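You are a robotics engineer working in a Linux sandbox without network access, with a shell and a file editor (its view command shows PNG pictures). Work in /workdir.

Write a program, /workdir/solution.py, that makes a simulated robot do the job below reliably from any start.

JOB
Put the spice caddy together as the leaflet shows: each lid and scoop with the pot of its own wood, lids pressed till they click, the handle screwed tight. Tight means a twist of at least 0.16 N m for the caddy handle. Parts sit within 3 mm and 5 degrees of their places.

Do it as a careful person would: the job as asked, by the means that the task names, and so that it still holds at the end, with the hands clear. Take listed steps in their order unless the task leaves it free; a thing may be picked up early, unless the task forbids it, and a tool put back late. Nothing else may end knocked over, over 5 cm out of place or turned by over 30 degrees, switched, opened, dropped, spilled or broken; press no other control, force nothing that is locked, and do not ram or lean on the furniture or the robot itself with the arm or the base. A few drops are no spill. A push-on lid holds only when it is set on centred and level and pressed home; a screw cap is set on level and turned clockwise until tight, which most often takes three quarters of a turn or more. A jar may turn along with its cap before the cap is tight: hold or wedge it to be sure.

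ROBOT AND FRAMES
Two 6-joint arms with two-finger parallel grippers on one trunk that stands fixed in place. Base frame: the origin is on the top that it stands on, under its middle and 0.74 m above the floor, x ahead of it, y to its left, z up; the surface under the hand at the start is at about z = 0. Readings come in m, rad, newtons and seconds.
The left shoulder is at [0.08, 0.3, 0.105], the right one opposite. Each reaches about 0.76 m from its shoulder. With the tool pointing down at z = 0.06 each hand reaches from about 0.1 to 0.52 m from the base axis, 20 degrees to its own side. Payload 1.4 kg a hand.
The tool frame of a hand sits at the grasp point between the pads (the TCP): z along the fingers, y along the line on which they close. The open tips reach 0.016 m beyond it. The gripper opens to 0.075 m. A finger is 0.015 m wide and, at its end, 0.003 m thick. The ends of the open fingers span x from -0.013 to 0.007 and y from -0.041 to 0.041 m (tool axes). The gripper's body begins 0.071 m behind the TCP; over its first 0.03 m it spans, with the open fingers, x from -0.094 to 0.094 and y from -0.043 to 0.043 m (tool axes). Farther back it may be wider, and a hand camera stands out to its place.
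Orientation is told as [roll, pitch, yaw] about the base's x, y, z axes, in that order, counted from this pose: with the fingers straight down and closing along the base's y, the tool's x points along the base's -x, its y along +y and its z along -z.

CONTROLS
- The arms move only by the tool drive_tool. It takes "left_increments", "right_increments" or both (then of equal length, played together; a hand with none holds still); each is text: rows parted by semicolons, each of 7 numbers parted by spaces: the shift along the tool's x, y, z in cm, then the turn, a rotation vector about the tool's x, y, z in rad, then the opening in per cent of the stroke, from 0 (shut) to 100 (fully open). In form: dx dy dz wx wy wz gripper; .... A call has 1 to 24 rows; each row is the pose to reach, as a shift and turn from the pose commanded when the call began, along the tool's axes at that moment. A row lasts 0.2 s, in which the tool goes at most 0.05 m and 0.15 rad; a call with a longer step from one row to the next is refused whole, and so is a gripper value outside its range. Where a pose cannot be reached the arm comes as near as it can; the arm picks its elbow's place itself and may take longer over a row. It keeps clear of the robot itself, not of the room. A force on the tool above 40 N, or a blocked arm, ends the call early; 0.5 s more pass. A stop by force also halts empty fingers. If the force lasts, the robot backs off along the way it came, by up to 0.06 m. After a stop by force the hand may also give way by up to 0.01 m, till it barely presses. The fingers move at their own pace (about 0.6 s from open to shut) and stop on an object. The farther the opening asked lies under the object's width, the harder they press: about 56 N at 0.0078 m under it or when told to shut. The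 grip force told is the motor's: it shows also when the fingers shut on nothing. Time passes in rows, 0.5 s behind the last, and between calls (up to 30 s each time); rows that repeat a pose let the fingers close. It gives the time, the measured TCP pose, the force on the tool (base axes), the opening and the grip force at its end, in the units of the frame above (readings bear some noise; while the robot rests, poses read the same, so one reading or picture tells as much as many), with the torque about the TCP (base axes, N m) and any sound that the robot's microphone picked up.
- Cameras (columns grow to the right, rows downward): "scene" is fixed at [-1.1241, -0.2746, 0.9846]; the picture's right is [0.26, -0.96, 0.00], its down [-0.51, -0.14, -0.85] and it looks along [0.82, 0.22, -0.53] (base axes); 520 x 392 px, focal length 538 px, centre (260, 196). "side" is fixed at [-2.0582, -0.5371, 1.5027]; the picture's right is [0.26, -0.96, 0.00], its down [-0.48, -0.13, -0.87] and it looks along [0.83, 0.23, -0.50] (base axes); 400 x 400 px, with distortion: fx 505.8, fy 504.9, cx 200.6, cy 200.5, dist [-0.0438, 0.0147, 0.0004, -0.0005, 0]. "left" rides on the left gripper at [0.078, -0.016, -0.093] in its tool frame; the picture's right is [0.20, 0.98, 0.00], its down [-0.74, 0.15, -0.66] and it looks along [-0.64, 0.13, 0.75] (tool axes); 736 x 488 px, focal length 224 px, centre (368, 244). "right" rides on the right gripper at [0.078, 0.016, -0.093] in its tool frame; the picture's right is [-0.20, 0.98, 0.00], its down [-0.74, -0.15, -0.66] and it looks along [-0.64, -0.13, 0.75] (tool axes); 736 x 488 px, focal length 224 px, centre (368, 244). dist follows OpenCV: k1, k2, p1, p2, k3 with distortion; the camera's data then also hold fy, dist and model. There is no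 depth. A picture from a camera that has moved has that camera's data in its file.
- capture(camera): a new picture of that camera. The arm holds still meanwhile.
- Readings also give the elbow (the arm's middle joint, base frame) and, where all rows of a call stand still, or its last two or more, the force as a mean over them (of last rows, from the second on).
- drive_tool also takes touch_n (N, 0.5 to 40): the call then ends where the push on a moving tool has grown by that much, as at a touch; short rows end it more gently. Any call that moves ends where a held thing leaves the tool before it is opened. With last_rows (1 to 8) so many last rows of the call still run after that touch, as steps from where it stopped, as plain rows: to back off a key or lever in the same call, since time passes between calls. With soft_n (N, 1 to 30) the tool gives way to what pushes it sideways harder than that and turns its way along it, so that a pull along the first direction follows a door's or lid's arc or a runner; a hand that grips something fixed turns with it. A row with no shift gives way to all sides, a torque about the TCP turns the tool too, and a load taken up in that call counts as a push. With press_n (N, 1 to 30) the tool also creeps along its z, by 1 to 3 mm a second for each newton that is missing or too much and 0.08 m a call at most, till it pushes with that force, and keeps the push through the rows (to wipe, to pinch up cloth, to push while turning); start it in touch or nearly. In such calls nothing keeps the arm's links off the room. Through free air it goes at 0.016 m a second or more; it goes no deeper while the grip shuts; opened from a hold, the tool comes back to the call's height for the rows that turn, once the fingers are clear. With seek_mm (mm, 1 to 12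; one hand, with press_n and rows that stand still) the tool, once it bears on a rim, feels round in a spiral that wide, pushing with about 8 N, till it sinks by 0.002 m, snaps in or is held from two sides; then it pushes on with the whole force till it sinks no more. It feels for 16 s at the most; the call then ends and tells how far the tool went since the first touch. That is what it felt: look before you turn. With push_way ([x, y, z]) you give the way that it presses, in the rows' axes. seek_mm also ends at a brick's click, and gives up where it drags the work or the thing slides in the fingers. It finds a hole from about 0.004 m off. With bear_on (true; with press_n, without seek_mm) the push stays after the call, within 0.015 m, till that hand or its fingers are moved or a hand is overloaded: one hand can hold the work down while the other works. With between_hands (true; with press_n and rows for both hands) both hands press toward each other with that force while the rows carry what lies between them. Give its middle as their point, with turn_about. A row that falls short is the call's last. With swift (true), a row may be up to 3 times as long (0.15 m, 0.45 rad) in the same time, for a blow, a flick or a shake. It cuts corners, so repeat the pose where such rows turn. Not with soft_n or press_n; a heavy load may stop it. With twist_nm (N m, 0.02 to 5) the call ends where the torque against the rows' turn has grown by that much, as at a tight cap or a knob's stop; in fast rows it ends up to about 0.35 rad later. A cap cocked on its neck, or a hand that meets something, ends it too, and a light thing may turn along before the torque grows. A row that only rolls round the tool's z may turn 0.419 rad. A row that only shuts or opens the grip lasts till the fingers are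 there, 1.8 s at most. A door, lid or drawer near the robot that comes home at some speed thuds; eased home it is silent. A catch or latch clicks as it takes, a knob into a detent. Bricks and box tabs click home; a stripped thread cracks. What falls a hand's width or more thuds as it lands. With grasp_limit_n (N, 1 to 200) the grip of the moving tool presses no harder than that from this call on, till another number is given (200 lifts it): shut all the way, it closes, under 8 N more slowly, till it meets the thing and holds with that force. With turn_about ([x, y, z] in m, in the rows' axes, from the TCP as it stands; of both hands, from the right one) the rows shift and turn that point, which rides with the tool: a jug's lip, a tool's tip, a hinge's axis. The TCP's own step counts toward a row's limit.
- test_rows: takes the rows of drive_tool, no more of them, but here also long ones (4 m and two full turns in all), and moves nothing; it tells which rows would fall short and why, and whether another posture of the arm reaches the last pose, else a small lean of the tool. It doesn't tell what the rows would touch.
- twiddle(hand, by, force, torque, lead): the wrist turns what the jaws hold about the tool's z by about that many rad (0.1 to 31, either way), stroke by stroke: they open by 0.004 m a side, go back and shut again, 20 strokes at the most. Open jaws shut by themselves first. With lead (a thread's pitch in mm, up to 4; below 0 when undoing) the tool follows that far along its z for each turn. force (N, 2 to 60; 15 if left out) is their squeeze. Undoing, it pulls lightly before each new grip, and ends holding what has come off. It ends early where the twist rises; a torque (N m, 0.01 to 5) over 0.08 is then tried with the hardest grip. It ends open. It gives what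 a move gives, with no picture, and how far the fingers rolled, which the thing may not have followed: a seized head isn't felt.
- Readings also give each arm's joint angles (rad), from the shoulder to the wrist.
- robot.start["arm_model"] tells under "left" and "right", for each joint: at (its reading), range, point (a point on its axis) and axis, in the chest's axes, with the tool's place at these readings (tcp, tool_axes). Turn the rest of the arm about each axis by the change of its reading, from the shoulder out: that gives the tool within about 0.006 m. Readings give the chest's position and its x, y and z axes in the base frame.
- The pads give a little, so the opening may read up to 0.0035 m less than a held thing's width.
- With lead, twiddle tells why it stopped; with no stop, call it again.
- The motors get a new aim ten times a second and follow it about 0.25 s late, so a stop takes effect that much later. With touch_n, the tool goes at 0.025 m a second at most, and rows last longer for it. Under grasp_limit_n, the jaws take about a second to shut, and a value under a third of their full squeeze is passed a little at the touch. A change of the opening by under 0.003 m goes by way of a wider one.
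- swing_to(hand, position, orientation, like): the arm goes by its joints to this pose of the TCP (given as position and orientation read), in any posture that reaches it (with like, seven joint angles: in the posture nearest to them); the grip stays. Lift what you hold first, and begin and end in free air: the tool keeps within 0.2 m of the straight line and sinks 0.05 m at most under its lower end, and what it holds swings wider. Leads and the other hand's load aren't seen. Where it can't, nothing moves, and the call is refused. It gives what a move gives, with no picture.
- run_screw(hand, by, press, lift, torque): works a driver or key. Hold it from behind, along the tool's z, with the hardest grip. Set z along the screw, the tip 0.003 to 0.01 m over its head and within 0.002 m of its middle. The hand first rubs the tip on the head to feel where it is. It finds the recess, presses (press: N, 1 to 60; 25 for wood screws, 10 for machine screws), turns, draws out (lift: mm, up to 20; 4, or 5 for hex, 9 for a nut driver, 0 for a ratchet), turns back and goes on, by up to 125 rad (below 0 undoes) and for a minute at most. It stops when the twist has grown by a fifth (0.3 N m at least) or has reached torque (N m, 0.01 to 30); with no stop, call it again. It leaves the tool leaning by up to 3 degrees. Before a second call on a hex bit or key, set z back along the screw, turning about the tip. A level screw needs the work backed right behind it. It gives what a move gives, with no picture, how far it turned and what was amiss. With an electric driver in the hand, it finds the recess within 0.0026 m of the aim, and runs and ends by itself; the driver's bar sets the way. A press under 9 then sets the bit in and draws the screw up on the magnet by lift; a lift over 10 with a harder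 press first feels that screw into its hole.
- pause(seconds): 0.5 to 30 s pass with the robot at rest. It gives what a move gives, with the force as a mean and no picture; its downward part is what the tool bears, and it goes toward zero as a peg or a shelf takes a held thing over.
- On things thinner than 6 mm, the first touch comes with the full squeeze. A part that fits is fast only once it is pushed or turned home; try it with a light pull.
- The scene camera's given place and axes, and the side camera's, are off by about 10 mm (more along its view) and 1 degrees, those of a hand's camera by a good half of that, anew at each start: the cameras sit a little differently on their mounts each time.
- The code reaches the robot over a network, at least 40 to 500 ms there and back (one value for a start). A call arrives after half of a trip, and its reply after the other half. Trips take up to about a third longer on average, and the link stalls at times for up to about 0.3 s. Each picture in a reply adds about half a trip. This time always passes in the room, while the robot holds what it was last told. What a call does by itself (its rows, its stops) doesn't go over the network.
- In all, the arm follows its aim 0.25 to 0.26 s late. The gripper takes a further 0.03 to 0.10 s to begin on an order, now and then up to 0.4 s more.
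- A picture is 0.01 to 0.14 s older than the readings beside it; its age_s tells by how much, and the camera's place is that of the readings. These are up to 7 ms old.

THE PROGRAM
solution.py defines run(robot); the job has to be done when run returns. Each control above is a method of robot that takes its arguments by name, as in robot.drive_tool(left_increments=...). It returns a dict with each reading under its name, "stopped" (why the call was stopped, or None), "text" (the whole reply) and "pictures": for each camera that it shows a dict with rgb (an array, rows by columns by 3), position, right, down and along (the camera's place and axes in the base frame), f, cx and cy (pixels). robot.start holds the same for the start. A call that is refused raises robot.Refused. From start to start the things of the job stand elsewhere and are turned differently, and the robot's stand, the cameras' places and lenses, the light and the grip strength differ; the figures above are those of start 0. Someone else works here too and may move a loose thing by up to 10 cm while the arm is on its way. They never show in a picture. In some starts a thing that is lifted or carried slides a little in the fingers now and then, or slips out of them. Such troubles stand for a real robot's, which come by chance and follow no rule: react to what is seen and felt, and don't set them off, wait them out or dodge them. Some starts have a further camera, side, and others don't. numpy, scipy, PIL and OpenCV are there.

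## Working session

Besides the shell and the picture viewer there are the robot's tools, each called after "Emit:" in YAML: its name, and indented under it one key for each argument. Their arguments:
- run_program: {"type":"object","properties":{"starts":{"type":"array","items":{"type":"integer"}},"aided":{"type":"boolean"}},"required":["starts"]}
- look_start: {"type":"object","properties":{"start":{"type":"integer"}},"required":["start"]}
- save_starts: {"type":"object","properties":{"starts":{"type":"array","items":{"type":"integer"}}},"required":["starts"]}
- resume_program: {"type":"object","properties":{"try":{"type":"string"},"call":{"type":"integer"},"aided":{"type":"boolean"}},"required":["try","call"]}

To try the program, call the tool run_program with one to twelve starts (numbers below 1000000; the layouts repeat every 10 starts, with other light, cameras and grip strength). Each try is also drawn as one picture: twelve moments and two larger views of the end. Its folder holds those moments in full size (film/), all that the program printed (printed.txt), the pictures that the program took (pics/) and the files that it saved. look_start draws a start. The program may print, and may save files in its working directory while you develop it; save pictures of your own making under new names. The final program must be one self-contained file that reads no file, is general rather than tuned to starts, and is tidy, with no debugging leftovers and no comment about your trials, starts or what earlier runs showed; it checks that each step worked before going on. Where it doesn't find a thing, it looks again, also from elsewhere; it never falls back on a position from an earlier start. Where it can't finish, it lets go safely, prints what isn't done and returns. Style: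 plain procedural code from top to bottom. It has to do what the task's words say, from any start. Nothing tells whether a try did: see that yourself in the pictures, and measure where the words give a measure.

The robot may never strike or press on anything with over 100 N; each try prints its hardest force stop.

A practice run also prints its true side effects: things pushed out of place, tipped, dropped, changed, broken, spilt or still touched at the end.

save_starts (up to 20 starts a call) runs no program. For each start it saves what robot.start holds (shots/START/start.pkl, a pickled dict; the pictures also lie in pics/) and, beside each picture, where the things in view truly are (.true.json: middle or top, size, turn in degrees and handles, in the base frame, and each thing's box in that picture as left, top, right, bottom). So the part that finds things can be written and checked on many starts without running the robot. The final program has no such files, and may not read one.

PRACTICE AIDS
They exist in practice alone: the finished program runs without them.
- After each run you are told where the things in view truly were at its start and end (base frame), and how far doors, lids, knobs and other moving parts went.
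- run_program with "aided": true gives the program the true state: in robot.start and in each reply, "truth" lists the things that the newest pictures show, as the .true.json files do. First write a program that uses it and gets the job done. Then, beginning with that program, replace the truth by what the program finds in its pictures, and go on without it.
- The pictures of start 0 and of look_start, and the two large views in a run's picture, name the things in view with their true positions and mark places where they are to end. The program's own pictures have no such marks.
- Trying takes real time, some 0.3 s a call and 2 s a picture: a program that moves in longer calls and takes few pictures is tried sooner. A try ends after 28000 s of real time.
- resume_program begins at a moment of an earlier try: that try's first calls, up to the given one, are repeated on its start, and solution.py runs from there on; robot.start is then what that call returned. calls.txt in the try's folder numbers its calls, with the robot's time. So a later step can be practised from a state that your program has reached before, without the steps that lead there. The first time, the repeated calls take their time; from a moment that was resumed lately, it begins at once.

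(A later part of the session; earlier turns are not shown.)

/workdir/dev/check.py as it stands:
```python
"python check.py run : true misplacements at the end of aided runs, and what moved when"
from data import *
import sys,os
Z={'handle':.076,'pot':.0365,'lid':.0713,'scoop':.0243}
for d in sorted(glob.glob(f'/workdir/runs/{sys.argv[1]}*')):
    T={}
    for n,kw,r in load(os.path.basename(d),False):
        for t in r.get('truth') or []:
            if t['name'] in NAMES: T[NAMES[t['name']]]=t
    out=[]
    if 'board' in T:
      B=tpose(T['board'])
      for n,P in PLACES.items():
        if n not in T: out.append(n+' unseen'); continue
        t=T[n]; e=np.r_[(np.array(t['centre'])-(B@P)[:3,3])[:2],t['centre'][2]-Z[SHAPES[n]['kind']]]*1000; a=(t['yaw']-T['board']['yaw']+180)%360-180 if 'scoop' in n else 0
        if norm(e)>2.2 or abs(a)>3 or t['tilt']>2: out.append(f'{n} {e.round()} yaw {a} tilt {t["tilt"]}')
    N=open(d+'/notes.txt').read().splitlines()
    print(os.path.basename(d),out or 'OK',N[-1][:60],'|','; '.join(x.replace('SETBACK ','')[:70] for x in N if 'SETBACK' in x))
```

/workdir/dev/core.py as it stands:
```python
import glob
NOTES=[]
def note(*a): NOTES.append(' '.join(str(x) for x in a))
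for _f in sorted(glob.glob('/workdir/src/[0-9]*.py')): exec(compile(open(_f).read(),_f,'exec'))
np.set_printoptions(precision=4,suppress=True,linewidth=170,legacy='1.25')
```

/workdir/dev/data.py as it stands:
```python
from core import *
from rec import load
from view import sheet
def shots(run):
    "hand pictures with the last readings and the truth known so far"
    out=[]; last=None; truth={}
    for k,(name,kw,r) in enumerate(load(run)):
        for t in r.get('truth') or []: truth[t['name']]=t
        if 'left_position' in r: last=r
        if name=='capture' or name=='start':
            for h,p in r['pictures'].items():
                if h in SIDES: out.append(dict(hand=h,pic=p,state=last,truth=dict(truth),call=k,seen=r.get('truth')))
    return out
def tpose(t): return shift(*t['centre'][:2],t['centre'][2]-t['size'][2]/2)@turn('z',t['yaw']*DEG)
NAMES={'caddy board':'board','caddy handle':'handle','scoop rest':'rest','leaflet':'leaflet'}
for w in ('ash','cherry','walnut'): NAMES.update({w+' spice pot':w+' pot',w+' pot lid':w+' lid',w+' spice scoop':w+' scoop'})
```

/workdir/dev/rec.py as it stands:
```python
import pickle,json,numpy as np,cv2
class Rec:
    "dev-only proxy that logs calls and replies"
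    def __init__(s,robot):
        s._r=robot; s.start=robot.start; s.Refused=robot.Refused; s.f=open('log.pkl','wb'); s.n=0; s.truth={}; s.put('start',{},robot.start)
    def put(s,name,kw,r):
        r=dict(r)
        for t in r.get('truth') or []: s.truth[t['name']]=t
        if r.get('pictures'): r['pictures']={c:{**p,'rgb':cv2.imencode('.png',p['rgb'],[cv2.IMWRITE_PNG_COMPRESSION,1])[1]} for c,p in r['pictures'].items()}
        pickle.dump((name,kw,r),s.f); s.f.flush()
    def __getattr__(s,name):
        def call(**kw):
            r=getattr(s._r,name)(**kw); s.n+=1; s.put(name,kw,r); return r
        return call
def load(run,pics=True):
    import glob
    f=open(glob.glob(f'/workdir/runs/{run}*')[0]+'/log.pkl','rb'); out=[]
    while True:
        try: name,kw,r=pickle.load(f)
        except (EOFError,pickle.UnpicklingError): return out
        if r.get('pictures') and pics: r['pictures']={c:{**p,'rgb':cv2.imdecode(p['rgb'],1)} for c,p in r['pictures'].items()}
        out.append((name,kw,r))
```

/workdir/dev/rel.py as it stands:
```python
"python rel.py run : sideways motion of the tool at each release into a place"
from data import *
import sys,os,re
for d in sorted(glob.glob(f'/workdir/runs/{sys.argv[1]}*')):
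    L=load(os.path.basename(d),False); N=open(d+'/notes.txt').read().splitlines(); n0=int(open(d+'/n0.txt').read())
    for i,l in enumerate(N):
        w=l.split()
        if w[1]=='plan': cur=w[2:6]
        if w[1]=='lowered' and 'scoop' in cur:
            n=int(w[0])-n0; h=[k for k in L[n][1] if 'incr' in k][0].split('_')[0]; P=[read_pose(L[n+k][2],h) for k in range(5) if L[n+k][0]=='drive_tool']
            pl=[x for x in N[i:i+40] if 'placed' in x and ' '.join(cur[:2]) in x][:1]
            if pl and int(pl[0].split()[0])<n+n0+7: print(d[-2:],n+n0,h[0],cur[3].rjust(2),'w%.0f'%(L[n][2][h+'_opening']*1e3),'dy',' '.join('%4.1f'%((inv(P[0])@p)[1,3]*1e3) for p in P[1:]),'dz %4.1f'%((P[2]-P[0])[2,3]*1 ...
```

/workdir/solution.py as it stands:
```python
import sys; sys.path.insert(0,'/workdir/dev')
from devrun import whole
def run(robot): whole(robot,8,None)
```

```bash
cd /workdir; cp dev/safe4.py solution.py; cd dev; export OMP_NUM_THREADS=1; python check.py 039 | cut -c1-130; python rel.py 039 | awk '{a=$NF<0?-$NF:$NF; print a, $0}' | sort -rn | cut -d' ' -f2- | head -8; cd ..; f=runs/039_start213/notes.txt; n=$(grep -n "SETBACK" $f | head -1 | cut -d: -f1); sed -n "$((n-12)),$((n+75))p" $f | grep -v "  see" | cut -c1-130 | head -70
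```

```text
039_start210 OK 521 END 880 106 | 
039_start211 OK 535 END 778 76 | 335 the walnut lid did not go into its place; 358 the walnut lid did not go into its place; 381 t
039_start212 ['walnut scoop [ 1. -2. -0.] yaw 1.0 tilt 0'] 519 END 745 71 | 186 the ash pot is not where it was; 481 the walnut sc
039_start213 OK 516 END 775 71 | 240 the cherry pot is not to be seen in the fingers; 245 the cherry pot is not to be seen in the 
039_start214 OK 467 END 729 59 | 
039_start215 OK 440 END 701 84 | 
039_start216 ['cherry scoop [ 2.  2. -0.] yaw 1.0 tilt 0', 'walnut scoop [ 1.  2. -0.] yaw 3.0 tilt 0'] 453 END 682 67 | 
039_start217 OK 468 END 753 71 | 181 the ash pot is not where it was
039_start218 OK 453 END 739 83 | 
039_start219 OK 469 END 705 64 | 402 the cherry scoop cannot be put down as it is held; 405 the cherry scoop cannot be put down as
16 437 l 15 w28 dy  0.7  0.4  1.0 -0.8 dz  0.5 F [ 0.6 -0.6  1.2] 1.1 3.1
16 411 r  3 w16 dy  0.0 -1.7 -0.9 -5.0 dz  0.6 F [0.1 4.2 3.9] 1. 1.7
13 482 l 15 w28 dy -0.1  1.0  0.8  1.4 dz -1.3 F [ 3.3 -1.5  2.3] 0.4 1.4
10 419 l 27 w28 dy -0.0  0.0 -0.3  0.7 dz  0.2 F [1.1 0.2 1. ] -0.5 1.3
15 403 l 14 w28 dy -0.1 -0.4 -0.1  0.9 dz  0.3 F [-0.8  0.6  1.1] -0.9 1.1
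11 525 l 14 w28 dy -0.3 -0.4 -0.4  0.9 dz -0.2 F [-0.8 -0.1  1.9] 0.2 1.
11 448 l 14 w28 dy  0.2  0.2  0.0  1.7 dz  0.2 F [ 0.9 -0.6  0.9] 0.1 0.9
10 468 l 14 w28 dy  0.0 -0.2  0.4 -0.7 dz  0.2 F [ 0.6 -0.2  0.9] -0.8 0.9
237    held tight 1.0 32 [ 0.1  0.   0.   0.  -0.2 -0. ]
238 drive l 10  miss [-1.1  0.6 -0.3] F [4.8, -0.2, 1.6] 0.0497  
239 drive l 6  miss [0.3 0.3 2.9] F [3.5, -0.4, 1.9] 0.0497  
239 line up [ 0.4  0.4 23.   0.3 -0.4  0.4]
240    held tight 0.0 0 [0. 0. 0. 0. 0. 0.]
240    held wide 0.0 0 [0. 0. 0. 0. 0. 0.]
240 SETBACK the cherry pot is not to be seen in the fingers
240 STEP cherry pot
241 drive l 2  miss [0.6 0.6 0.2] F [0.3, 1.0, -1.1] 0.0497  
242 drive l 5  miss [ 0.2 -0.1  4.4] F [-5.5, 1.7, -2.0] 0.0497  
242 lift [-5.57, 1.35, -2.46]
243 drive l 3  miss [ 0.9 -0.7 -0.4] F [-4.4, 1.4, -2.3] 0.0497  
243 STEP cherry pot
243 travel left 2 [11. 47. 47. 79. 94. 21.]
244 drive l 3  miss [-0.5 -0.4 -6.1] F [5.2, -0.8, 0.9] 0.0497  
245    held tight 0.0 0 [0. 0. 0. 0. 0. 0.]
245    held wide 0.0 0 [0. 0. 0. 0. 0. 0.]
245 SETBACK the cherry pot is not to be seen in the fingers
245 STEP cherry pot
246 drive l 2  miss [-0.7  0.2  0.6] F [-0.9, -0.4, -0.8] 0.0497  
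247 drive l 5  miss [0.1 0.1 5.1] F [-3.9, 0.4, -1.1] 0.0497  
247 lift [-3.96, 1.05, -1.59]
247 STEP cherry pot
247 travel left 2 [11. 47. 47. 80. 94. 21.]
248 drive l 3  miss [-0.5  0.7 -3.3] F [4.6, -0.7, 1.2] 0.0497  
249    held tight 0.0 0 [0. 0. 0. 0. 0. 0.]
249    held wide 0.0 0 [0. 0. 0. 0. 0. 0.]
249 SETBACK the cherry pot is not to be seen in the fingers
249 STEP cherry pot
250 drive l 2  miss [ 0.3 -0.1 -0.5] F [0.0, -0.1, -0.2] 0.0497  
251 drive l 5  miss [-1.   0.   2.9] F [-5.4, 1.1, -3.1] 0.0497  
251 lift [-6.14, 1.07, -2.4]
251 STEP cherry pot
251 travel left 2 [11. 47. 47. 80. 94. 21.]
252 drive l 3  miss [ 1.1 -1.  -1.8] F [4.2, -0.8, 1.1] 0.0497  
253    held tight 1.0 26 [ 0.1  0.  -0.   0.  -0.1 -0. ]
254 drive l 8  miss [-0.9 -0.1 -1.6] F [3.9, -1.2, 1.0] 0.0497  
255 drive l 7  miss [ 0.5 -0.  -1.2] F [3.6, -1.9, 1.0] 0.0497  
255 line up [ 0.4  0.  18.8  0.1  0.1 -0.1]
256    held tight 0.0 0 [-0.  0.  0.  0.  0.  0.]
256    held wide 0.0 0 [-0.  0.  0.  0.  0.  0.]
256 SETBACK the cherry pot is not to be seen in the fingers
256 STEP cherry pot
257 drive l 2  miss [ 0.1  0.2 -0.4] F [4.1, -0.6, 0.1] 0.0497  
258 drive l 5  miss [-0.9  0.   3.2] F [-3.5, 0.8, -1.8] 0.0497  
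258 lift [-4.63, 1.35, -2.2]
259 drive l 3  miss [-0.  -0.2  2.7] F [-5.3, 1.1, -2.1] 0.0497  
259 STEP cherry pot
259 travel left 3 [ -5. -12. 128.  57.  90.  -2.]
260 drive l 17  miss [0.7 1.4 0.2] F [1.8, -0.7, 0.4] 0.0497  
261    held tight 0.98 128 [-0.2 -0.1  0.  -0.1  0.3 -0. ]
262 drive l 10  miss [0.4 0.8 4.8] F [0.0, 1.3, 7.0] 0.0497  
262 lowered [-0.   0.9  0.8  0.2  0.3 -0.2]
262 spare [-4.9 -5.3 -5.7]
263 drive l 2  miss [0.  0.4 0.3] F [0.2, 0.2, 1.3] 0.0497  
264 drive l 1  miss [-0.   0.4  0.3] F [0.1, 0.0, -0.2] 0.0655  
265 drive l 5  miss [-1.4 -0.1 -2.1] F [0.3, 0.9, -1.4] 0.0655  
265 lift [-0.31, 0.87, -1.83]
266 drive l 5  miss [ 0.5 -0.  -0.5] F [-0.1, 0.3, -1.5] 0.0655  
266 STEP cherry pot
266 plan cherry pot left 5 direct 6.8 6.8 0.0 6.4 0
266 travel left 2 [ -6. -15. 126.  61.  93.  13.]
267 drive l 5  miss [2.1 0.2 1.5] F [1.4, -0.4, 0.5] 0.0708  
```

```bash
cd /workdir; sed -n '/^def in_the_way/,/^def sight/p' src/50_belief.py; ls runs/039_start213/pics/*.png | grep -n "" | sed -n 28,42p; grep -E "^(237|240) " runs/039_start213/notes.txt | cut -c1-110
```

```text
def in_the_way(job, view, but=None):
    """All that may hide a thing from the camera."""
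    back = inv(camera_of(job, view))
    return in_hand(job, view, but) + [(SHAPES[name], back @ job.poses[name], 0.0 if name in ("board", "rest") else 2 * MM)
                                      for name in standing(job) if name != but]


def showing(job, view, name):
    """How much of a thing's edges a picture should show."""
    pose = inv(camera_of(job, view)) @ job.poses[name]
    return visible_edges(view, SHAPES[name], pose, in_the_way(job, view, name))["weight"].sum()


def sight(job, view, name, least=0.7):
28:runs/039_start213/pics/241_left.png
29:runs/039_start213/pics/251_left.png
30:runs/039_start213/pics/253_left.png
31:runs/039_start213/pics/261_left.png
32:runs/039_start213/pics/264_left.png
33:runs/039_start213/pics/271_left.png
34:runs/039_start213/pics/273_left.png
35:runs/039_start213/pics/276_left.png
36:runs/039_start213/pics/281_left.png
37:runs/039_start213/pics/286_left.png
38:runs/039_start213/pics/290_left.png
39:runs/039_start213/pics/293_left.png
40:runs/039_start213/pics/298_left.png
41:runs/039_start213/pics/306_left.png
42:runs/039_start213/pics/309_left.png
237    see ash pot 0.91 108 1.2 [ 0.9 -0.4  0.1  0.6 -0.1  0. ]
237    see walnut pot 0.9 121 0.8 [ 0.1 -0.1 -0.8 -0.3 -0.  -0. ]
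237    see handle 0.92 119 2.1 [ 0.1  0.1 -0.3 -0.3 -0.2  0. ]
237    see board 0.95 75 0.6 [ 0.1 -0.1  0.  -0.  -0.  -0.1]
237    held tight 1.0 32 [ 0.1  0.   0.   0.  -0.2 -0. ]
240    see ash pot 1.0 119 0.7 [ 0.1 -0.3 -0.2  0.2 -0.   0. ]
240    see handle 0.94 137 1.5 [-0.2 -0.  -0.2 -0.2 -0.  -0. ]
240    see walnut pot 0.88 113 0.5 [-0.1 -0.1 -0.1 -0.1 -0.   0. ]
240    see board 0.95 73 0.4 [-0.  -0.1 -0.1 -0.   0.  -0.1]
240    held tight 0.0 0 [0. 0. 0. 0. 0. 0.]
240    held wide 0.0 0 [0. 0. 0. 0. 0. 0.]
240 SETBACK the cherry pot is not to be seen in the fingers
240 STEP cherry pot
```

```bash
cd /workdir/dev; python - <<'E'
import cv2,numpy as np
ims=[cv2.imread(f'/workdir/runs/039_start213/pics/{n}_left.png') for n in (261,264)]
cv2.imwrite('/workdir/pics/m.png',np.hstack(ims))
E
```

```text
(no output)
```

View /workdir/pics/m.png

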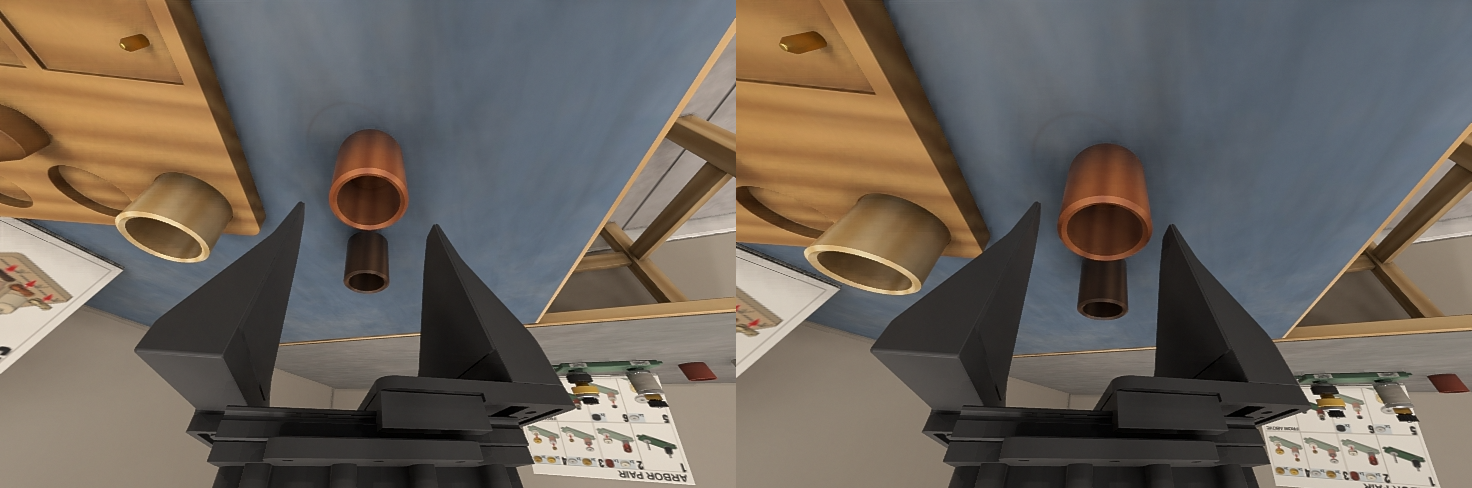

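```bash
cd /workdir; f=runs/039_start211/notes.txt; awk '$1>=305 && $1<=378' $f | grep -v "  see [ac]\|drive\|see [hlr]" | cut -c1-120 | head -90
```

```text
306    see walnut lid 1.0 73 1.2 [ 1.4  1.6  2.5 -0.1  0.1 -0. ]
309    see walnut lid 0.99 83 0.3 [ 0.1  0.   0.1 -0.1  0.1 -0. ]
311 at grasp [-0.1  0.4 -0.3 -0.1 -0.3 -0. ]
312 gripped walnut lid 0.0172 0.0184 55.6
313 lift [0.08, -0.06, -1.91]
315    held tight 1.0 64 [-0.1 -0.1 -0.  -0.1  0.3 -0. ]
315    held wide 0.99 63 [-0.7 -0.1  0.   0.2  1.6 -0. ]
315 travel right 2 [51. 48. 41. 62. 92.  4.]
317    see board 0.9 115 1.2 [-0.9 -0.1  3.   0.3  0.5 -0. ]
317    see walnut pot 0.92 93 1.2 [-0.2 -0.1 -0.3 -0.1  0.   0. ]
317    held tight 0.96 62 [-0.  -0.1 -0.  -0.   0.2 -0. ]
319 line up [-1.2  0.  18.2 -0.7  2.1 -0.4]
320    see board 0.9 126 0.7 [ 0.6  0.1 -0.3  0.1  0.1  0. ]
320    see walnut pot 0.86 53 0.9 [-0.2 -0.1 -0.1 -0.   0.   0. ]
320    held tight 0.98 63 [-0.1 -0.  -0.1 -0.   0.  -0. ]
322 line up [-0.3 -0.4  6.2 -0.4  0.1 -1. ]
323 lowered [ 0.1 -0.8  6.3 -0.3 -0.3 -0.3]
325 lowered [ 1.2  1.8  7.9  0.3 -0.9  0.2]
327 lowered [-0.1  0.3  7.9  0.2 -0.7  0.4]
329 lowered [ 1.9 -0.9 10.2  0.  -1.4  0. ]
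331 lowered [ 1.3 -0.5  6.1  0.1 -0.5 -0.3]
333 lowered [ 0.6  0.6  8.3  0.2 -0.8  0. ]
335 lowered [ 0.5 -0.1  5.6 -0.2 -0.6 -0.2]
335 SETBACK the walnut lid did not go into its place
335 STEP walnut lid
337 lift [-3.96, -4.64, -2.18]
338 STEP walnut lid
338 travel right 2 [51. 47. 43. 60. 92.  3.]
340    see board 0.9 122 1.4 [ 0.4  1.5  0.6  0.   0.2 -0.1]
340    see walnut pot 0.9 64 0.9 [-0.2  0.  -0.2 -0.1  0.   0. ]
340    held tight 0.96 62 [-0.1 -0.  -0.1 -0.   0.2  0. ]
342 line up [ 0.4  0.2 20.1 -0.1 -0.3 -0.1]
343    see board 0.91 123 0.6 [-0.2  0.2  0.1  0.1  0.1 -0. ]
343    see walnut pot 0.85 58 0.8 [-0.2  0.  -0.1 -0.  -0.   0. ]
343    held tight 0.96 63 [-0.  -0.  -0.  -0.   0.1  0. ]
345 line up [-0.7  0.1  8.6 -0.2 -0.  -0.1]
346 lowered [ 1.1  1.1  5.3  0.3 -0.3  0.1]
348 lowered [ 0.7  0.3  5.2  0.  -0.5  0.1]
350 lowered [-0.2  1.   5.4  0.3 -0.5  0.2]
352 lowered [ 1.6  0.6 11.3  0.2 -1.4  0. ]
354 lowered [ 0.6 -0.9  5.2 -0.1 -0.4 -0.3]
356 lowered [-1.7 -0.4  7.3  0.1 -0.4  0.1]
358 lowered [-0.9 -0.4  5.1 -0.1 -0.4 -0.2]
358 SETBACK the walnut lid did not go into its place
358 STEP walnut lid
360 lift [-3.74, -4.51, -2.64]
361 STEP walnut lid
361 travel right 2 [51. 46. 43. 60. 92.  3.]
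363    see board 0.94 151 1.0 [-0.4 -1.3  0.2 -0.   0.1  0.2]
363    see walnut pot 0.87 53 0.7 [-0.2  0.  -0.1 -0.  -0.   0. ]
363    held tight 0.98 64 [-0.1  0.  -0.   0.   0.1 -0. ]
365 line up [ 0.8  0.3 21.1  0.4 -0.3  0.2]
366    see board 0.92 122 0.6 [ 0.3  0.6 -0.1 -0.   0.1 -0.1]
366    see walnut pot 0.86 61 0.7 [-0.1  0.  -0.2 -0.   0.   0. ]
366    held tight 0.92 60 [-0.  -0.   0.  -0.   0.1  0. ]
368 line up [ 0.   1.  11.5  0.2 -0.   0.4]
369 lowered [ 0.7 -0.5  4.6 -0.2 -0.4  0.2]
370 press 6 [1.75, 1.94, 3.8] 
371 press 10 [0.9, 1.03, 8.54] 
372 press 14 [1.02, 1.22, 13.17] snap
372 spare [ 0.8  0.4 -0. ]
375 lift [-3.41, -3.98, -1.63]
377    see board 0.93 130 0.9 [ 0.7 -0.4 -0.7  0.1 -0.1 -0. ]
377    see walnut lid 0.98 41 0.5 [ 0.1 -0.3 -0.2 -0.1  1.   0. ]
377    see walnut pot 0.9 19 0.8 [ 0.1  0.1 -0.  -0.   0.   0. ]
377 placed walnut lid [-0.2  0.3 -0.6 -0.8  0.7 91. ]
377 placed walnut lid [-0.2  0.3 -0.6 -0.8  0.7 91. ]
377 placed walnut lid [-0.2  0.3 -0.6 -0.8  0.7 91. ]
377 placed walnut lid [-0.2  0.3 -0.6 -0.8  0.7 91. ]
377 STEP ash scoop
377 plan ash scoop left 18 direct 4.0 4.0 0.0 0.8 0
377 travel right 2 [-20. -17. 102.  85.  90.   0.]
378 travel left 3 [ 66.   5. 113.  42.  67. -47.]
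```

```bash
cd /workdir/dev; cat > lidz.py <<'E'
from data import *
import sys,os,re
rows=[]
for d in sorted(glob.glob('/workdir/runs/03[2589]*')):
    if not os.path.exists(d+'/notes.txt'): continue
    L=load(os.path.basename(d),False); N=open(d+'/notes.txt').read().splitlines(); n0=int(open(d+'/n0.txt').read())
    for i,l in enumerate(N):
        w=l.split()
        if w[1]=='plan': cur=w[2:6]
        if w[1]=='lowered' and 'lid' in cur:
            v=[float(x) for x in re.findall(r'-?\d+\.?\d*',l.split('lowered')[1])]
            n=int(w[0])-n0; h=[k for k in L[n][1] if 'incr' in k][0].split('_')[0]
            k=len([x for x in N[i:i+16] if ' press ' in x]) if ' press ' in N[i+2] else 0
            z=[(L[n+j][2][h+'_position'][2]-L[n][2][h+'_position'][2])*1e3+v[2] for j in range(1,k+1)]
            rows.append((v[2],d[-12:][:3]+d[-3:],h[0],cur[0][0],'xy %.1f'%np.hypot(*v[:2]),'F %.1f'%L[n][2][h+'_ft_force'][2],np.round(z,1)))
rows.sort(key=lambda r:r[0]); print(len(rows))
for r in rows[:6]+rows[30:34]+[r for r in rows if r[0]>3.6]: print(*r)
E
python lidz.py
```

```text
182
-1.1 038200 r w xy 1.8 F 3.2 []
-0.9 032130 r w xy 7.4 F 3.2 []
-0.9 035140 r w xy 1.8 F 3.1 []
-0.4 039210 r w xy 2.4 F 4.5 []
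-0.3 038206 r w xy 1.5 F 4.7 []
0.1 039216 r a xy 0.3 F 4.4 []
1.5 032138 l w xy 0.4 F 1.6 [ 0.5 -1.2]
1.5 039210 l c xy 0.8 F 2.7 [ 0.8  0.3 -1. ]
1.5 039213 l c xy 1.0 F 1.9 [-0.  -1.8]
1.5 039215 l w xy 1.0 F 2.2 [-0.4]
3.7 039214 l w xy 2.0 F 0.2 [ 0.4 -0.5 -1.7]
3.8 032132 r w xy 1.4 F 1.3 [-0.2 -1.2 -2.7]
3.8 035148 l w xy 3.1 F 1.6 [3.4 2.5 1.2]
3.8 039218 l w xy 1.6 F 1.1 [ 0.1 -0.7 -2. ]
3.9 032133 l c xy 0.6 F 0.1 [-0.  -1.1 -2.6]
4.0 032139 r w xy 0.3 F 0.0 [-1.2 -4. ]
4.0 039217 l w xy 0.3 F 0.4 [ 0.8  0.2 -1.2]
4.1 035140 l w xy 1.0 F 1.0 [ 0.7  0.1 -1.5]
4.2 032137 l c xy 0.7 F 1.5 [2.3 1.4 0.1]
4.3 035140 r a xy 2.4 F -0.9 [ 0.9 -0.9]
4.3 039211 l c xy 1.1 F 1.3 [ 1.2 -0.3 -1.7]
4.4 035148 l c xy 2.4 F 3.6 [3.2 1.7]
4.6 039211 r w xy 0.9 F 1.3 [-0.2 -2.4 -4.6]
4.6 039212 r w xy 0.8 F 0.1 [ 0.3 -1.1 -2.9]
4.8 032134 l c xy 2.7 F 4.8 [ 4.5 -1.4]
4.9 035148 l a xy 1.0 F 0.3 [3.9 3.  1.6]
4.9 038208 l w xy 1.4 F 4.9 [ 4.5  3.9  3.3 -2.7]
5.0 039213 l a xy 2.5 F 2.9 [ 3.7  3.2  2.3  0.3 -4.8]
5.1 039211 r w xy 1.0 F 3.9 []
5.2 039211 r w xy 0.8 F 0.6 []
5.2 039211 r w xy 1.1 F 3.5 []
5.2 039218 l a xy 1.7 F 1.3 []
5.3 035148 l a xy 0.4 F 0.3 []
5.3 039211 r w xy 1.6 F 1.4 []
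5.4 032135 l a xy 0.6 F 4.2 []
5.4 039211 r w xy 1.0 F 3.9 []
5.5 032135 l a xy 2.7 F 2.3 []
5.5 032139 r w xy 0.2 F 1.0 []
5.5 035140 l w xy 2.2 F 5.4 []
5.5 035151 l a xy 0.7 F -0.9 []
5.5 035151 l c xy 1.1 F 2.5 []
5.6 032135 l a xy 0.8 F 2.3 []
5.6 035140 l w xy 3.0 F 5.1 []
5.6 035151 l a xy 1.7 F 1.0 []
5.6 035151 l c xy 0.9 F 6.1 []
5.6 035151 r w xy 0.9 F 2.5 []
5.6 039211 r w xy 0.5 F 2.3 []
5.7 035151 l c xy 1.2 F 2.9 []
5.7 039217 l w xy 0.8 F 5.3 []
5.7 039218 l a xy 0.6 F 4.9 []
5.8 035151 l a xy 2.4 F 2.8 []
5.8 035151 l c xy 1.9 F 4.0 []
5.9 035140 l w xy 0.5 F 4.2 []
5.9 035151 l a xy 0.3 F 0.8 []
5.9 035151 l c xy 1.0 F 1.3 []
5.9 039218 l a xy 0.6 F 0.0 []
6.1 035151 l a xy 0.6 F 3.5 []
6.1 035151 l c xy 0.8 F -0.9 []
6.1 035151 l c xy 0.6 F -0.4 []
6.1 035151 r w xy 0.7 F 2.2 []
6.1 039211 r w xy 1.4 F 2.4 []
6.1 039218 l a xy 1.6 F -1.0 []
6.2 035140 l w xy 0.8 F 1.3 []
6.2 035151 l a xy 0.4 F 1.5 []
6.3 039211 r w xy 0.8 F 2.7 []
6.4 035151 l a xy 0.9 F 2.5 []
6.7 032139 r w xy 0.7 F -0.6 []
6.8 032139 r w xy 0.9 F 1.5 []
6.9 035140 r a xy 1.3 F 2.5 []
6.9 035140 r a xy 0.5 F -0.7 []
7.2 035140 r a xy 2.0 F 1.8 []
7.2 035140 r a xy 1.7 F 3.2 []
7.2 039212 r w xy 2.0 F 0.5 []
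7.3 035140 r a xy 0.3 F 0.2 []
7.3 039211 r w xy 1.7 F -1.9 []
7.5 035148 l w xy 1.5 F 6.5 []
7.6 035148 l w xy 0.6 F 7.8 []
7.6 035148 l w xy 1.2 F 6.5 []
7.7 035148 l w xy 1.6 F 9.3 []
7.7 035148 l w xy 1.2 F 2.6 []
7.8 035148 l w xy 0.3 F 7.7 []
7.8 035148 l w xy 1.7 F 7.8 []
7.8 035151 r w xy 1.3 F -0.4 []
7.9 035148 l w xy 1.8 F 5.7 []
7.9 035148 l w xy 0.7 F 7.7 []
7.9 039211 r w xy 2.2 F -1.7 []
7.9 039211 r w xy 0.3 F 1.3 []
8.0 035148 l w xy 0.6 F 7.8 []
8.0 035148 l w xy 1.0 F 7.2 []
8.1 035148 l w xy 1.1 F 6.7 []
8.1 035148 l w xy 1.7 F 3.4 []
8.2 035148 l w xy 0.9 F 6.3 []
8.2 035148 l w xy 0.9 F 7.2 []
8.3 035148 l w xy 1.1 F 3.1 []
8.3 039211 r w xy 0.8 F -1.7 []
8.4 035148 l c xy 1.2 F 7.0 []
8.5 035148 l c xy 1.3 F 2.1 []
8.5 035148 l c xy 1.5 F 6.9 []
8.6 035148 l c xy 0.9 F 6.7 []
8.6 035148 l c xy 0.2 F 6.3 []
8.7 035148 l c xy 0.6 F 5.8 []
8.7 035148 l c xy 1.4 F 4.9 []
8.8 035148 l c xy 1.3 F 6.0 []
8.9 035148 l c xy 1.7 F 8.2 []
8.9 035148 l c xy 1.3 F 3.4 []
8.9 035148 l c xy 1.0 F 7.7 []
9.0 035148 l c xy 1.5 F 2.4 []
9.0 035148 l c xy 0.6 F 3.4 []
9.2 035148 l a xy 2.2 F 7.9 []
9.3 035148 l a xy 1.3 F 4.9 []
9.3 035148 l c xy 0.9 F 4.3 []
9.4 035148 l a xy 1.3 F 6.0 []
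9.5 035148 l a xy 1.3 F 5.1 []
9.6 035148 l a xy 0.1 F 4.0 []
9.7 035148 l a xy 0.8 F 2.7 []
9.9 035148 l a xy 0.2 F 4.6 []
10.1 039217 r a xy 8.0 F 12.4 []
10.2 039211 r w xy 2.1 F -1.4 []
11.3 039211 r w xy 1.7 F -2.5 []
```

```bash
cd /workdir; python - <<'E'
import glob,re,numpy as np
num=lambda s:[float(x) for x in re.findall(r'-?\d+\.?\d*',s)]
R={}
for f in sorted(glob.glob('/workdir/runs/03[289]*/notes.txt')):
    L=open(f).read().splitlines()
    for i,l in enumerate(L):
        if ' plan ' in l: k=[x for x in l.split() if x in('handle','pot','lid','scoop')][0]+('' if 'direct' in l else ' aside')
        if ' lowered ' in l: R.setdefault(k+(f[14:17] if 'scoop' in k else ''),[]).append((num(l.split('lowered')[1])[2],num(L[i-1].split('F')[1])[2]))
for k,v in R.items():
    v.sort(); print(k,len(v),np.percentile([x[0] for x in v],[5,25,50,75]).round(1),v[-12:])
E
f=runs/039_start212/notes.txt; awk '$1>=458 && $1<=500' $f | grep  "line up\|lowered\|SETB\|held\|plan\|placed" | cut -c1-100; f=runs/039_start219/notes.txt; awk '$1>=385 && $1<=425' $f | grep  "line up\|lowered\|SETB\|held\|plan\|placed\|grip" | cut -c1-100
```

```text
handle aside 3 [-1.2 -0.8 -0.3  0.6] [(-1.3, 1.8), (-0.3, 2.0), (1.6, 1.5)]
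handle 27 [4.  4.4 4.6 5. ] [(4.7, 3.6), (4.7, 3.7), (4.7, 5.0), (4.8, 0.7), (4.9, 3.4), (5.0, 1.1), (5.2, 3.8), (5.3, 3.5), (5.5, -0.4), (12.5, 2.9), (12.6, 4.2), (13.8, 9.1)]
pot aside 7 [-1.7 -0.8 -0.5  0.8] [(-2.1, 0.9), (-0.9, 3.8), (-0.6, 2.0), (-0.5, 2.1), (0.4, 2.2), (1.1, 2.2), (1.9, 3.6)]
pot 87 [-1.  -0.6 -0.3  1. ] [(7.8, 2.7), (7.8, 3.2), (8.1, 3.3), (8.2, 12.5), (8.3, 5.3), (8.3, 11.5), (8.6, 7.7), (8.7, 5.3), (8.7, 7.0), (8.8, 6.0), (8.8, 7.0), (9.2, 6.7)]
lid 98 [1.2 1.6 2.3 5.2] [(6.1, -1.0), (6.1, 2.4), (6.3, 2.7), (6.7, -0.6), (6.8, 1.5), (7.2, 0.5), (7.3, -1.9), (7.9, -1.7), (7.9, 1.3), (8.3, -1.7), (10.2, -1.4), (11.3, -2.5)]
lid aside 10 [-1.  -0.4  0.2  0.6] [(-1.1, 3.2), (-0.9, 3.2), (-0.4, 4.5), (-0.3, 4.7), (0.1, 4.4), (0.2, 6.1), (0.5, 5.2), (0.6, 3.9), (0.6, 7.6), (10.1, 12.4)]
scoop032 31 [-1.5 -1.  -0.3  0.6] [(0.1, 0.4), (0.4, 1.9), (0.6, 1.1), (0.6, 3.2), (0.7, 2.5), (0.8, 5.2), (0.9, 1.6), (1.7, 1.4), (1.7, 2.3), (1.8, 5.3), (4.7, 2.3), (5.0, 0.4)]
scoop aside032 13 [-1.7 -1.   0.   0.7] [(-1.3, 5.4), (-1.1, 4.3), (-1.0, 5.9), (-0.8, 5.4), (-0.7, 4.2), (-0.0, 2.7), (0.1, 3.9), (0.4, 6.1), (0.7, 3.5), (0.7, 4.1), (0.8, 5.4), (1.1, 3.2)]
scoop038 13 [-1.4 -0.7 -0.4  1.3] [(-1.2, 2.6), (-1.0, 2.6), (-0.7, 3.3), (-0.6, 4.7), (-0.4, 3.0), (-0.4, 4.7), (-0.1, 3.2), (0.8, 0.8), (1.3, 0.5), (1.3, 2.9), (2.4, 0.3), (2.4, 5.0)]
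scoop aside038 4 [-0.6 -0.4 -0.   0.4] [(-0.6, 4.2), (-0.3, 4.2), (0.2, 2.1), (0.9, 2.9)]
scoop039 39 [-0.7 -0.3  0.7  3.8] [(2.7, 3.9), (3.5, 1.1), (4.1, 1.2), (4.7, 1.2), (8.3, 0.7), (8.6, -1.0), (9.4, 2.8), (11.7, -0.3), (12.1, 1.9), (12.4, 3.6), (12.8, 1.7), (12.9, 3.9)]
scoop aside039 14 [-1.1 -0.7 -0.1  0.6] [(-0.9, 4.6), (-0.8, 3.6), (-0.5, 2.8), (-0.4, 5.4), (-0.2, 3.4), (0.0, 3.9), (0.2, 7.9), (0.5, 6.9), (0.7, 5.0), (1.0, 5.9), (1.3, 5.2), (1.7, 5.5)]
458    held tight 0.77 77 [ 0. -0. -0.  0. -0.  0.]
458    held wide 0.77 77 [ 0.2  0.  -0.1  0.6 -0.1  0.1]
460 line up [ 0.2 -2.  15.5 -0.2 -0.6  0.1]
461    held tight 0.73 74 [ 0.  -0.   0.  -0.  -0.1  0. ]
461    held wide 0.72 72 [ 0.   0.   0.1  0.3 -0.2  0. ]
464 line up [ 0.7 -3.2 16.7 -1.  -0.8 -0.1]
465    held tight 0.75 75 [ 0.  0.  0.  0.  0. -0.]
465    held wide 0.76 76 [ 0.1  0.  -0.   0.5  0.  -0. ]
468 line up [-0.  -3.8 17.1 -1.1 -0.9 -0.4]
469 lowered [ 1.7 -3.3 12.1 -1.3 -0.8 -0.2]
471 lowered [ 0.7 -1.4 11.7 -1.  -0.5 -0.5]
473 lowered [-1.9 -0.5 12.9 -0.3  0.3 -0.5]
475 lowered [-1.5  1.7 12.8 -0.2  0.3 -0.8]
477 lowered [ 0.9 -2.   9.4 -0.4 -0.5 -0.6]
479 lowered [ 1.2  0.8  8.6 -0.  -0.3 -0.4]
481 lowered [ 1.1 -1.4  8.3 -0.5  0.1 -0.7]
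481 SETBACK the walnut scoop did not go into its place
486    held tight 0.75 75 [-0.1  0.   0.2  0.   0.5 -0.1]
486    held wide 0.77 76 [-0.2  0.2  0.2  0.8  0.7 -0.1]
488 line up [ 1.3 -3.1 22.3 -0.3  0.1  0.1]
489    held tight 0.72 72 [-0.   0.   0.   0.   0.1 -0. ]
489    held wide 0.78 79 [-0.5  0.3  0.2  0.8  0.3 -0.2]
491 line up [ 1.  -3.7 16.7 -0.9  0.2 -0.4]
492    held tight 0.7 70 [-0. -0.  0.  0.  0.  0.]
492    held wide 0.81 80 [-1.3  0.5  0.6  0.8  0.5 -0.8]
495 line up [ 1.2 -4.6 18.8 -1.3  0.4 -0.4]
496    held tight 0.77 77 [-0.  0.  0.  0.  0. -0.]
496    held wide 0.76 76 [-0.2  0.1  0.1  0.7  0.1 -0.2]
499 line up [ 0.2 -6.1 19.4 -2.1  0.4 -1. ]
500 lowered [-0.8 -4.1 12.4 -2.1  0.1 -0.5]
389 placed ash scoop [ 0.1 -0.3 -1.   0.2 -0.1  0.8]
389 placed ash scoop [ 0.1 -0.3 -1.   0.2 -0.1  0.8]
389 placed ash scoop [ 0.1 -0.3 -1.   0.2 -0.1  0.8]
389 placed ash scoop [ 0.1 -0.3 -1.   0.2 -0.1  0.8]
389 plan cherry scoop right 16 (array([38.,  4.]), 0) 15.4 6.3 0.0 1.3 0
399 gripped cherry scoop 0.0277 0.03 53.2
402    held tight 0.7 86 [-0.2  0.2 -0.4  0.  -0.6 -0.4]
402    held wide 0.87 109 [-1.4  0.3  0.9 -1.1 -0.  -1.5]
402 SETBACK the cherry scoop cannot be put down as it is held
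405 SETBACK the cherry scoop cannot be put down as it is held
408    held tight 0.93 117 [-0.   0.  -0.1 -0.  -0.1 -0. ]
409 lowered [ 1.3 -0.9  0.  -0.2 -0.2 -0. ]
413 plan cherry scoop left 14 direct 3.0 3.0 0.1 1.3 0
422 gripped cherry scoop 0.028 0.03 53.1
425    held tight 0.98 118 [-0.1 -0.1 -0.1 -0.1 -0.1  0.1]
425    held wide 0.99 122 [-0.  -0.3 -0.3 -1.6 -0.3  0.3]
```

```bash
cd /workdir; f=runs/039_start212/notes.txt; awk '$1>=440 && $1<=519' $f | grep -v "held\|  see [^b]" | cut -c1-110 | awk '$1<470 || $1>499' ; grep "see board" $f | awk '{print}' | awk -F'[][]' '{split($2,a," "); if (a[1]^2+a[2]^2>9) print}' | cut -c1-90
```

```text
440 drive l 14  miss [-1.   0.6  1.6] F [2.4, 0.3, 2.3] 0.0227  
440 travel right 2 [  8.  28.  85.  56. 126.  74.]
441 drive r 12  miss [0.4 1.5 4.7] F [-2.9, -0.5, 0.3] 0.0494  
443 drive r 9  miss [ 1.1  0.5 -2.8] F [-1.5, -0.6, -0.7] 0.0494  
444 drive r 7  miss [-0.2  0.6  1.4] F [-0.3, 0.6, 1.3] 0.0494  
446 drive r 8  miss [ 0.7 -2.1 -2. ] F [0.6, 0.8, 0.8] 0.0494  
447 drive r 5  miss [0.4 0.2 3.3] F [-0.1, 0.4, 0.1] 0.0494  
448 drive r 5  miss [-0.2  0.3  0.3] F [0.7, 0.4, 1.4] 0.0494  
448 at grasp [ 0.2 -0.1 -0.6 -0.1  0.   0.1]
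449 drive r 1  miss [ 0.9 -0.1 -0.2] F [-0.9, -0.5, 0.1] 0.028  
449 gripped walnut scoop 0.028 0.03 50.3
450 drive r 5  miss [-0.5 -2.4 -6.4] F [-0.3, 0.1, -1.8] 0.028  
450 lift [-0.33, -0.62, -1.58]
451 drive r 5  miss [-1.2  2.2 -1.1] F [0.7, -0.1, -1.0] 0.028  
452 travel right 4 [ 69.  46.  52.  58.  54. -78.]
454 drive r 40  miss [ 1.7 -1.3 -7.9] F [2.7, 6.2, 0.5] 0.028  
455    see board 0.92 80 1.3 [ 0.2 -3.4  2.  -0.4 -0.1 -0.1]
456 drive r 7  miss [0.6 1.1 4.1] F [1.9, 4.3, 1.5] 0.028  
457 drive r 7  miss [-0.7  0.   1.3] F [2.1, 3.9, 1.2] 0.028  
457 line up [ 0.5 -3.1 25.  -0.3 -0.2  0.3]
458    see board 0.98 85 1.1 [ 0.6  0.  -0.4  0.2 -0.1  0.1]
459 drive r 6  miss [-0.3  0.3  0.3] F [0.9, 3.7, 0.6] 0.028  
460 drive r 5  miss [0.1 0.2 0.8] F [2.4, 4.0, 1.1] 0.028  
460 line up [ 0.2 -2.  15.5 -0.2 -0.6  0.1]
461    see board 0.93 63 2.1 [ 0.6 -0.1 -0.2  0.2 -0.1 -0.5]
462 drive r 5  miss [-0.1  0.5 -0.9] F [1.7, 5.7, 0.3] 0.028  
463 drive r 4  miss [-0.   0.8  2.1] F [2.2, 3.5, 1.6] 0.028  
464 drive r 5  miss [0.2 1.1 2.2] F [1.2, 1.1, 0.3] 0.028  
464 line up [ 0.7 -3.2 16.7 -1.  -0.8 -0.1]
465    see board 0.95 70 1.8 [ 0.4 -0.1 -0.2  0.2  0.  -0.3]
466 drive r 5  miss [ 0.7  1.3 -3.8] F [0.9, 3.0, -0.5] 0.028  
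467 drive r 4  miss [0.7 1.1 0.3] F [2.8, 5.5, -1.1] 0.028  
468 drive r 4  miss [0.8 1.4 2.6] F [2.4, 5.1, 1.2] 0.028  
468 line up [-0.  -3.8 17.1 -1.1 -0.9 -0.4]
469 drive r 7  miss [-0.4  1.3 13.6] F [1.5, 2.8, 1.9] 0.028  
469 lowered [ 1.7 -3.3 12.1 -1.3 -0.8 -0.2]
500 drive r 8  miss [ 1.7  0.6 14. ] F [0.0, 1.3, 3.6] 0.0279  
500 lowered [-0.8 -4.1 12.4 -2.1  0.1 -0.5]
501 drive r 11  miss [-2.1 -6.9 -2.5] F [-1.3, -1.2, -1.3] 0.0279  
502 drive r 6  miss [-2.7 -4.5  0.5] F [0.1, 0.7, 0.5] 0.0279  
502 lowered [-0.   6.1  1.3  1.7  0.2 -0.3]
502 spare [inf inf inf]
503 drive r 2  miss [-1.2  0.3 -0.4] F [1.7, 3.6, 1.0] 0.0279  
504 drive r 1  miss [-0.7 -2.9  0.5] F [-1.4, -2.2, -0.9] 0.0357  
505 drive r 5  miss [ 0.3 -1.9 -3.3] F [-0.4, -1.2, -2.4] 0.0357  
505 lift [-1.31, -1.78, -2.42]
506 drive r 5  miss [-2.1 -4.3 -5.3] F [1.5, 2.3, 0.7] 0.0357  
507    see board 0.95 42 3.6 [ 0.2  6.1 -0.1 -0.  -0.1 -0. ]
507 placed walnut scoop [ 0.   0.6 -1.1  0.2 -0.8  0.7]
507 placed walnut scoop [ 0.   0.6 -1.1  0.2 -0.8  0.7]
507 placed walnut scoop [ 0.   0.6 -1.1  0.2 -0.8  0.7]
507 placed walnut scoop [ 0.   0.6 -1.1  0.2 -0.8  0.7]
507 STEP whole caddy
507 travel right 3 [ 75.  27.  56.  73. 124.  57.]
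509 drive r 26  miss [-0.2 -2.3 -0.8] F [1.5, 2.0, 0.7] 0.0746  
510    see board 0.98 101 0.8 [-2.4 -0.7  0.1  0.1 -0.2 -0.2]
510 placed handle [-0.3 -0.5 -0.3  0.4 -0.6  2.8]
510 placed handle [-0.3 -0.5 -0.3  0.4 -0.6  2.8]
510 placed handle [-0.3 -0.5 -0.3  0.4 -0.6  2.8]
510 placed handle [-0.3 -0.5 -0.3  0.4 -0.6  2.8]
510 placed ash lid [  -1.     0.5    0.5    0.9    0.1 -148.7]
510 placed ash lid [  -1.     0.5    0.5    0.9    0.1 -148.7]
510 placed ash lid [  -1.     0.5    0.5    0.9    0.1 -148.7]
510 placed ash lid [  -1.     0.5    0.5    0.9    0.1 -148.7]
510 placed cherry lid [  -0.5    0.4    0.4    0.6    0.2 -148.6]
510 placed cherry lid [  -0.5    0.4    0.4    0.6    0.2 -148.6]
510 placed cherry lid [  -0.5    0.4    0.4    0.6    0.2 -148.6]
510 placed cherry lid [  -0.5    0.4    0.4    0.6    0.2 -148.6]
510 travel right 2 [ 72.  35.  41.  83.  62. -62.]
511 drive r 22  miss [-0.   0.9  5.2] F [-2.1, -3.4, -2.0] 0.0746  
512    see board 0.99 70 0.7 [-1.1  0.3 -1.2 -0.1 -0.  -0.2]
512 placed walnut lid [   0.2   -0.2   -0.5    0.2    0.7 -148.6]
512 placed walnut lid [   0.2   -0.2   -0.5    0.2    0.7 -148.6]
512 placed walnut lid [   0.2   -0.2   -0.5    0.2    0.7 -148.6]
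512 travel right 2 [-20. -17. 102.  85.  90.   0.]
514 drive r 26  miss [0.6 1.7 2. ] F [0.8, -0.5, 1.5] 0.0746  
514 travel left 2 [30. 13. 86. 73. 90. -0.]
515 drive l 16  miss [-3.5 -0.1 -1.4] F [-2.4, 2.0, -2.5] 0.0751  
516    see board 0.97 83 1.0 [-0.1 -0.4 -0.1 -0.1 -0.   0. ]
516 placed ash scoop [-1.3 -1.2 -1.4  0.6 -0.   0.4]
516 placed ash scoop [-1.3 -1.2 -1.4  0.6 -0.   0.4]
516 placed ash scoop [-1.3 -1.2 -1.4  0.6 -0.   0.4]
516 placed cherry scoop [-0.1  0.4 -0.8  2.6 -0.8  0.1]
516 placed cherry scoop [-0.1  0.4 -0.8  2.6 -0.8  0.1]
516 placed cherry scoop [-0.1  0.4 -0.8  2.6 -0.8  0.1]
516 placed cherry scoop [-0.1  0.4 -0.8  2.6 -0.8  0.1]
516 travel left 4 [ 40.  -8. 109.  80.  90. -49.]
517 drive l 15  miss [ 1.1 -2.4 -0.1] F [2.6, -0.9, 1.0] 0.0751  
518    see board 0.75 146 1.3 [ 0.2 -0.2 -1.   0.5  0.  -0.2]
518 placed walnut scoop [-1.2  1.1 -0.3  0.4  0.1  1.1]
518 placed walnut scoop [-1.2  1.1 -0.3  0.4  0.1  1.1]
518 placed walnut scoop [-1.2  1.1 -0.3  0.4  0.1  1.1]
518 travel left 2 [-50. -17. 102.  85.  90.   0.]
519 drive l 23  miss [ 1.2 -1.6 -0.6] F [0.6, -0.7, -1.7] 0.0751  
519 END 745 71
24    see board 0.63 71 1.6 [-12.5   6.9   2.1  -0.6  -0.1   0.1]
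24    see board 0.98 159 0.8 [ 1.4  3.3 -1.2  0.2  0.   0. ]
24    see board 0.91 343 2.9 [ 18.8 -29.6  33.6  -5.4   1.5   2.6]
24    see board 0.89 179 0.9 [ 3.3 -1.6  1.4 -0.3  0.   0.1]
24    see board 0.99 157 0.5 [-2.2 -2.2  0.4 -0.3  0.5  0.1]
184    see board 0.98 338 4.6 [-4.3 -3.5  0.1 -0.   0.  -2.5]
455    see board 0.92 80 1.3 [ 0.2 -3.4  2.  -0.4 -0.1 -0.1]
486    see board 0.96 87 2.4 [ 1.9  3.1 -1.   0.1 -0.  -0.1]
507    see board 0.95 42 3.6 [ 0.2  6.1 -0.1 -0.  -0.1 -0. ]
```

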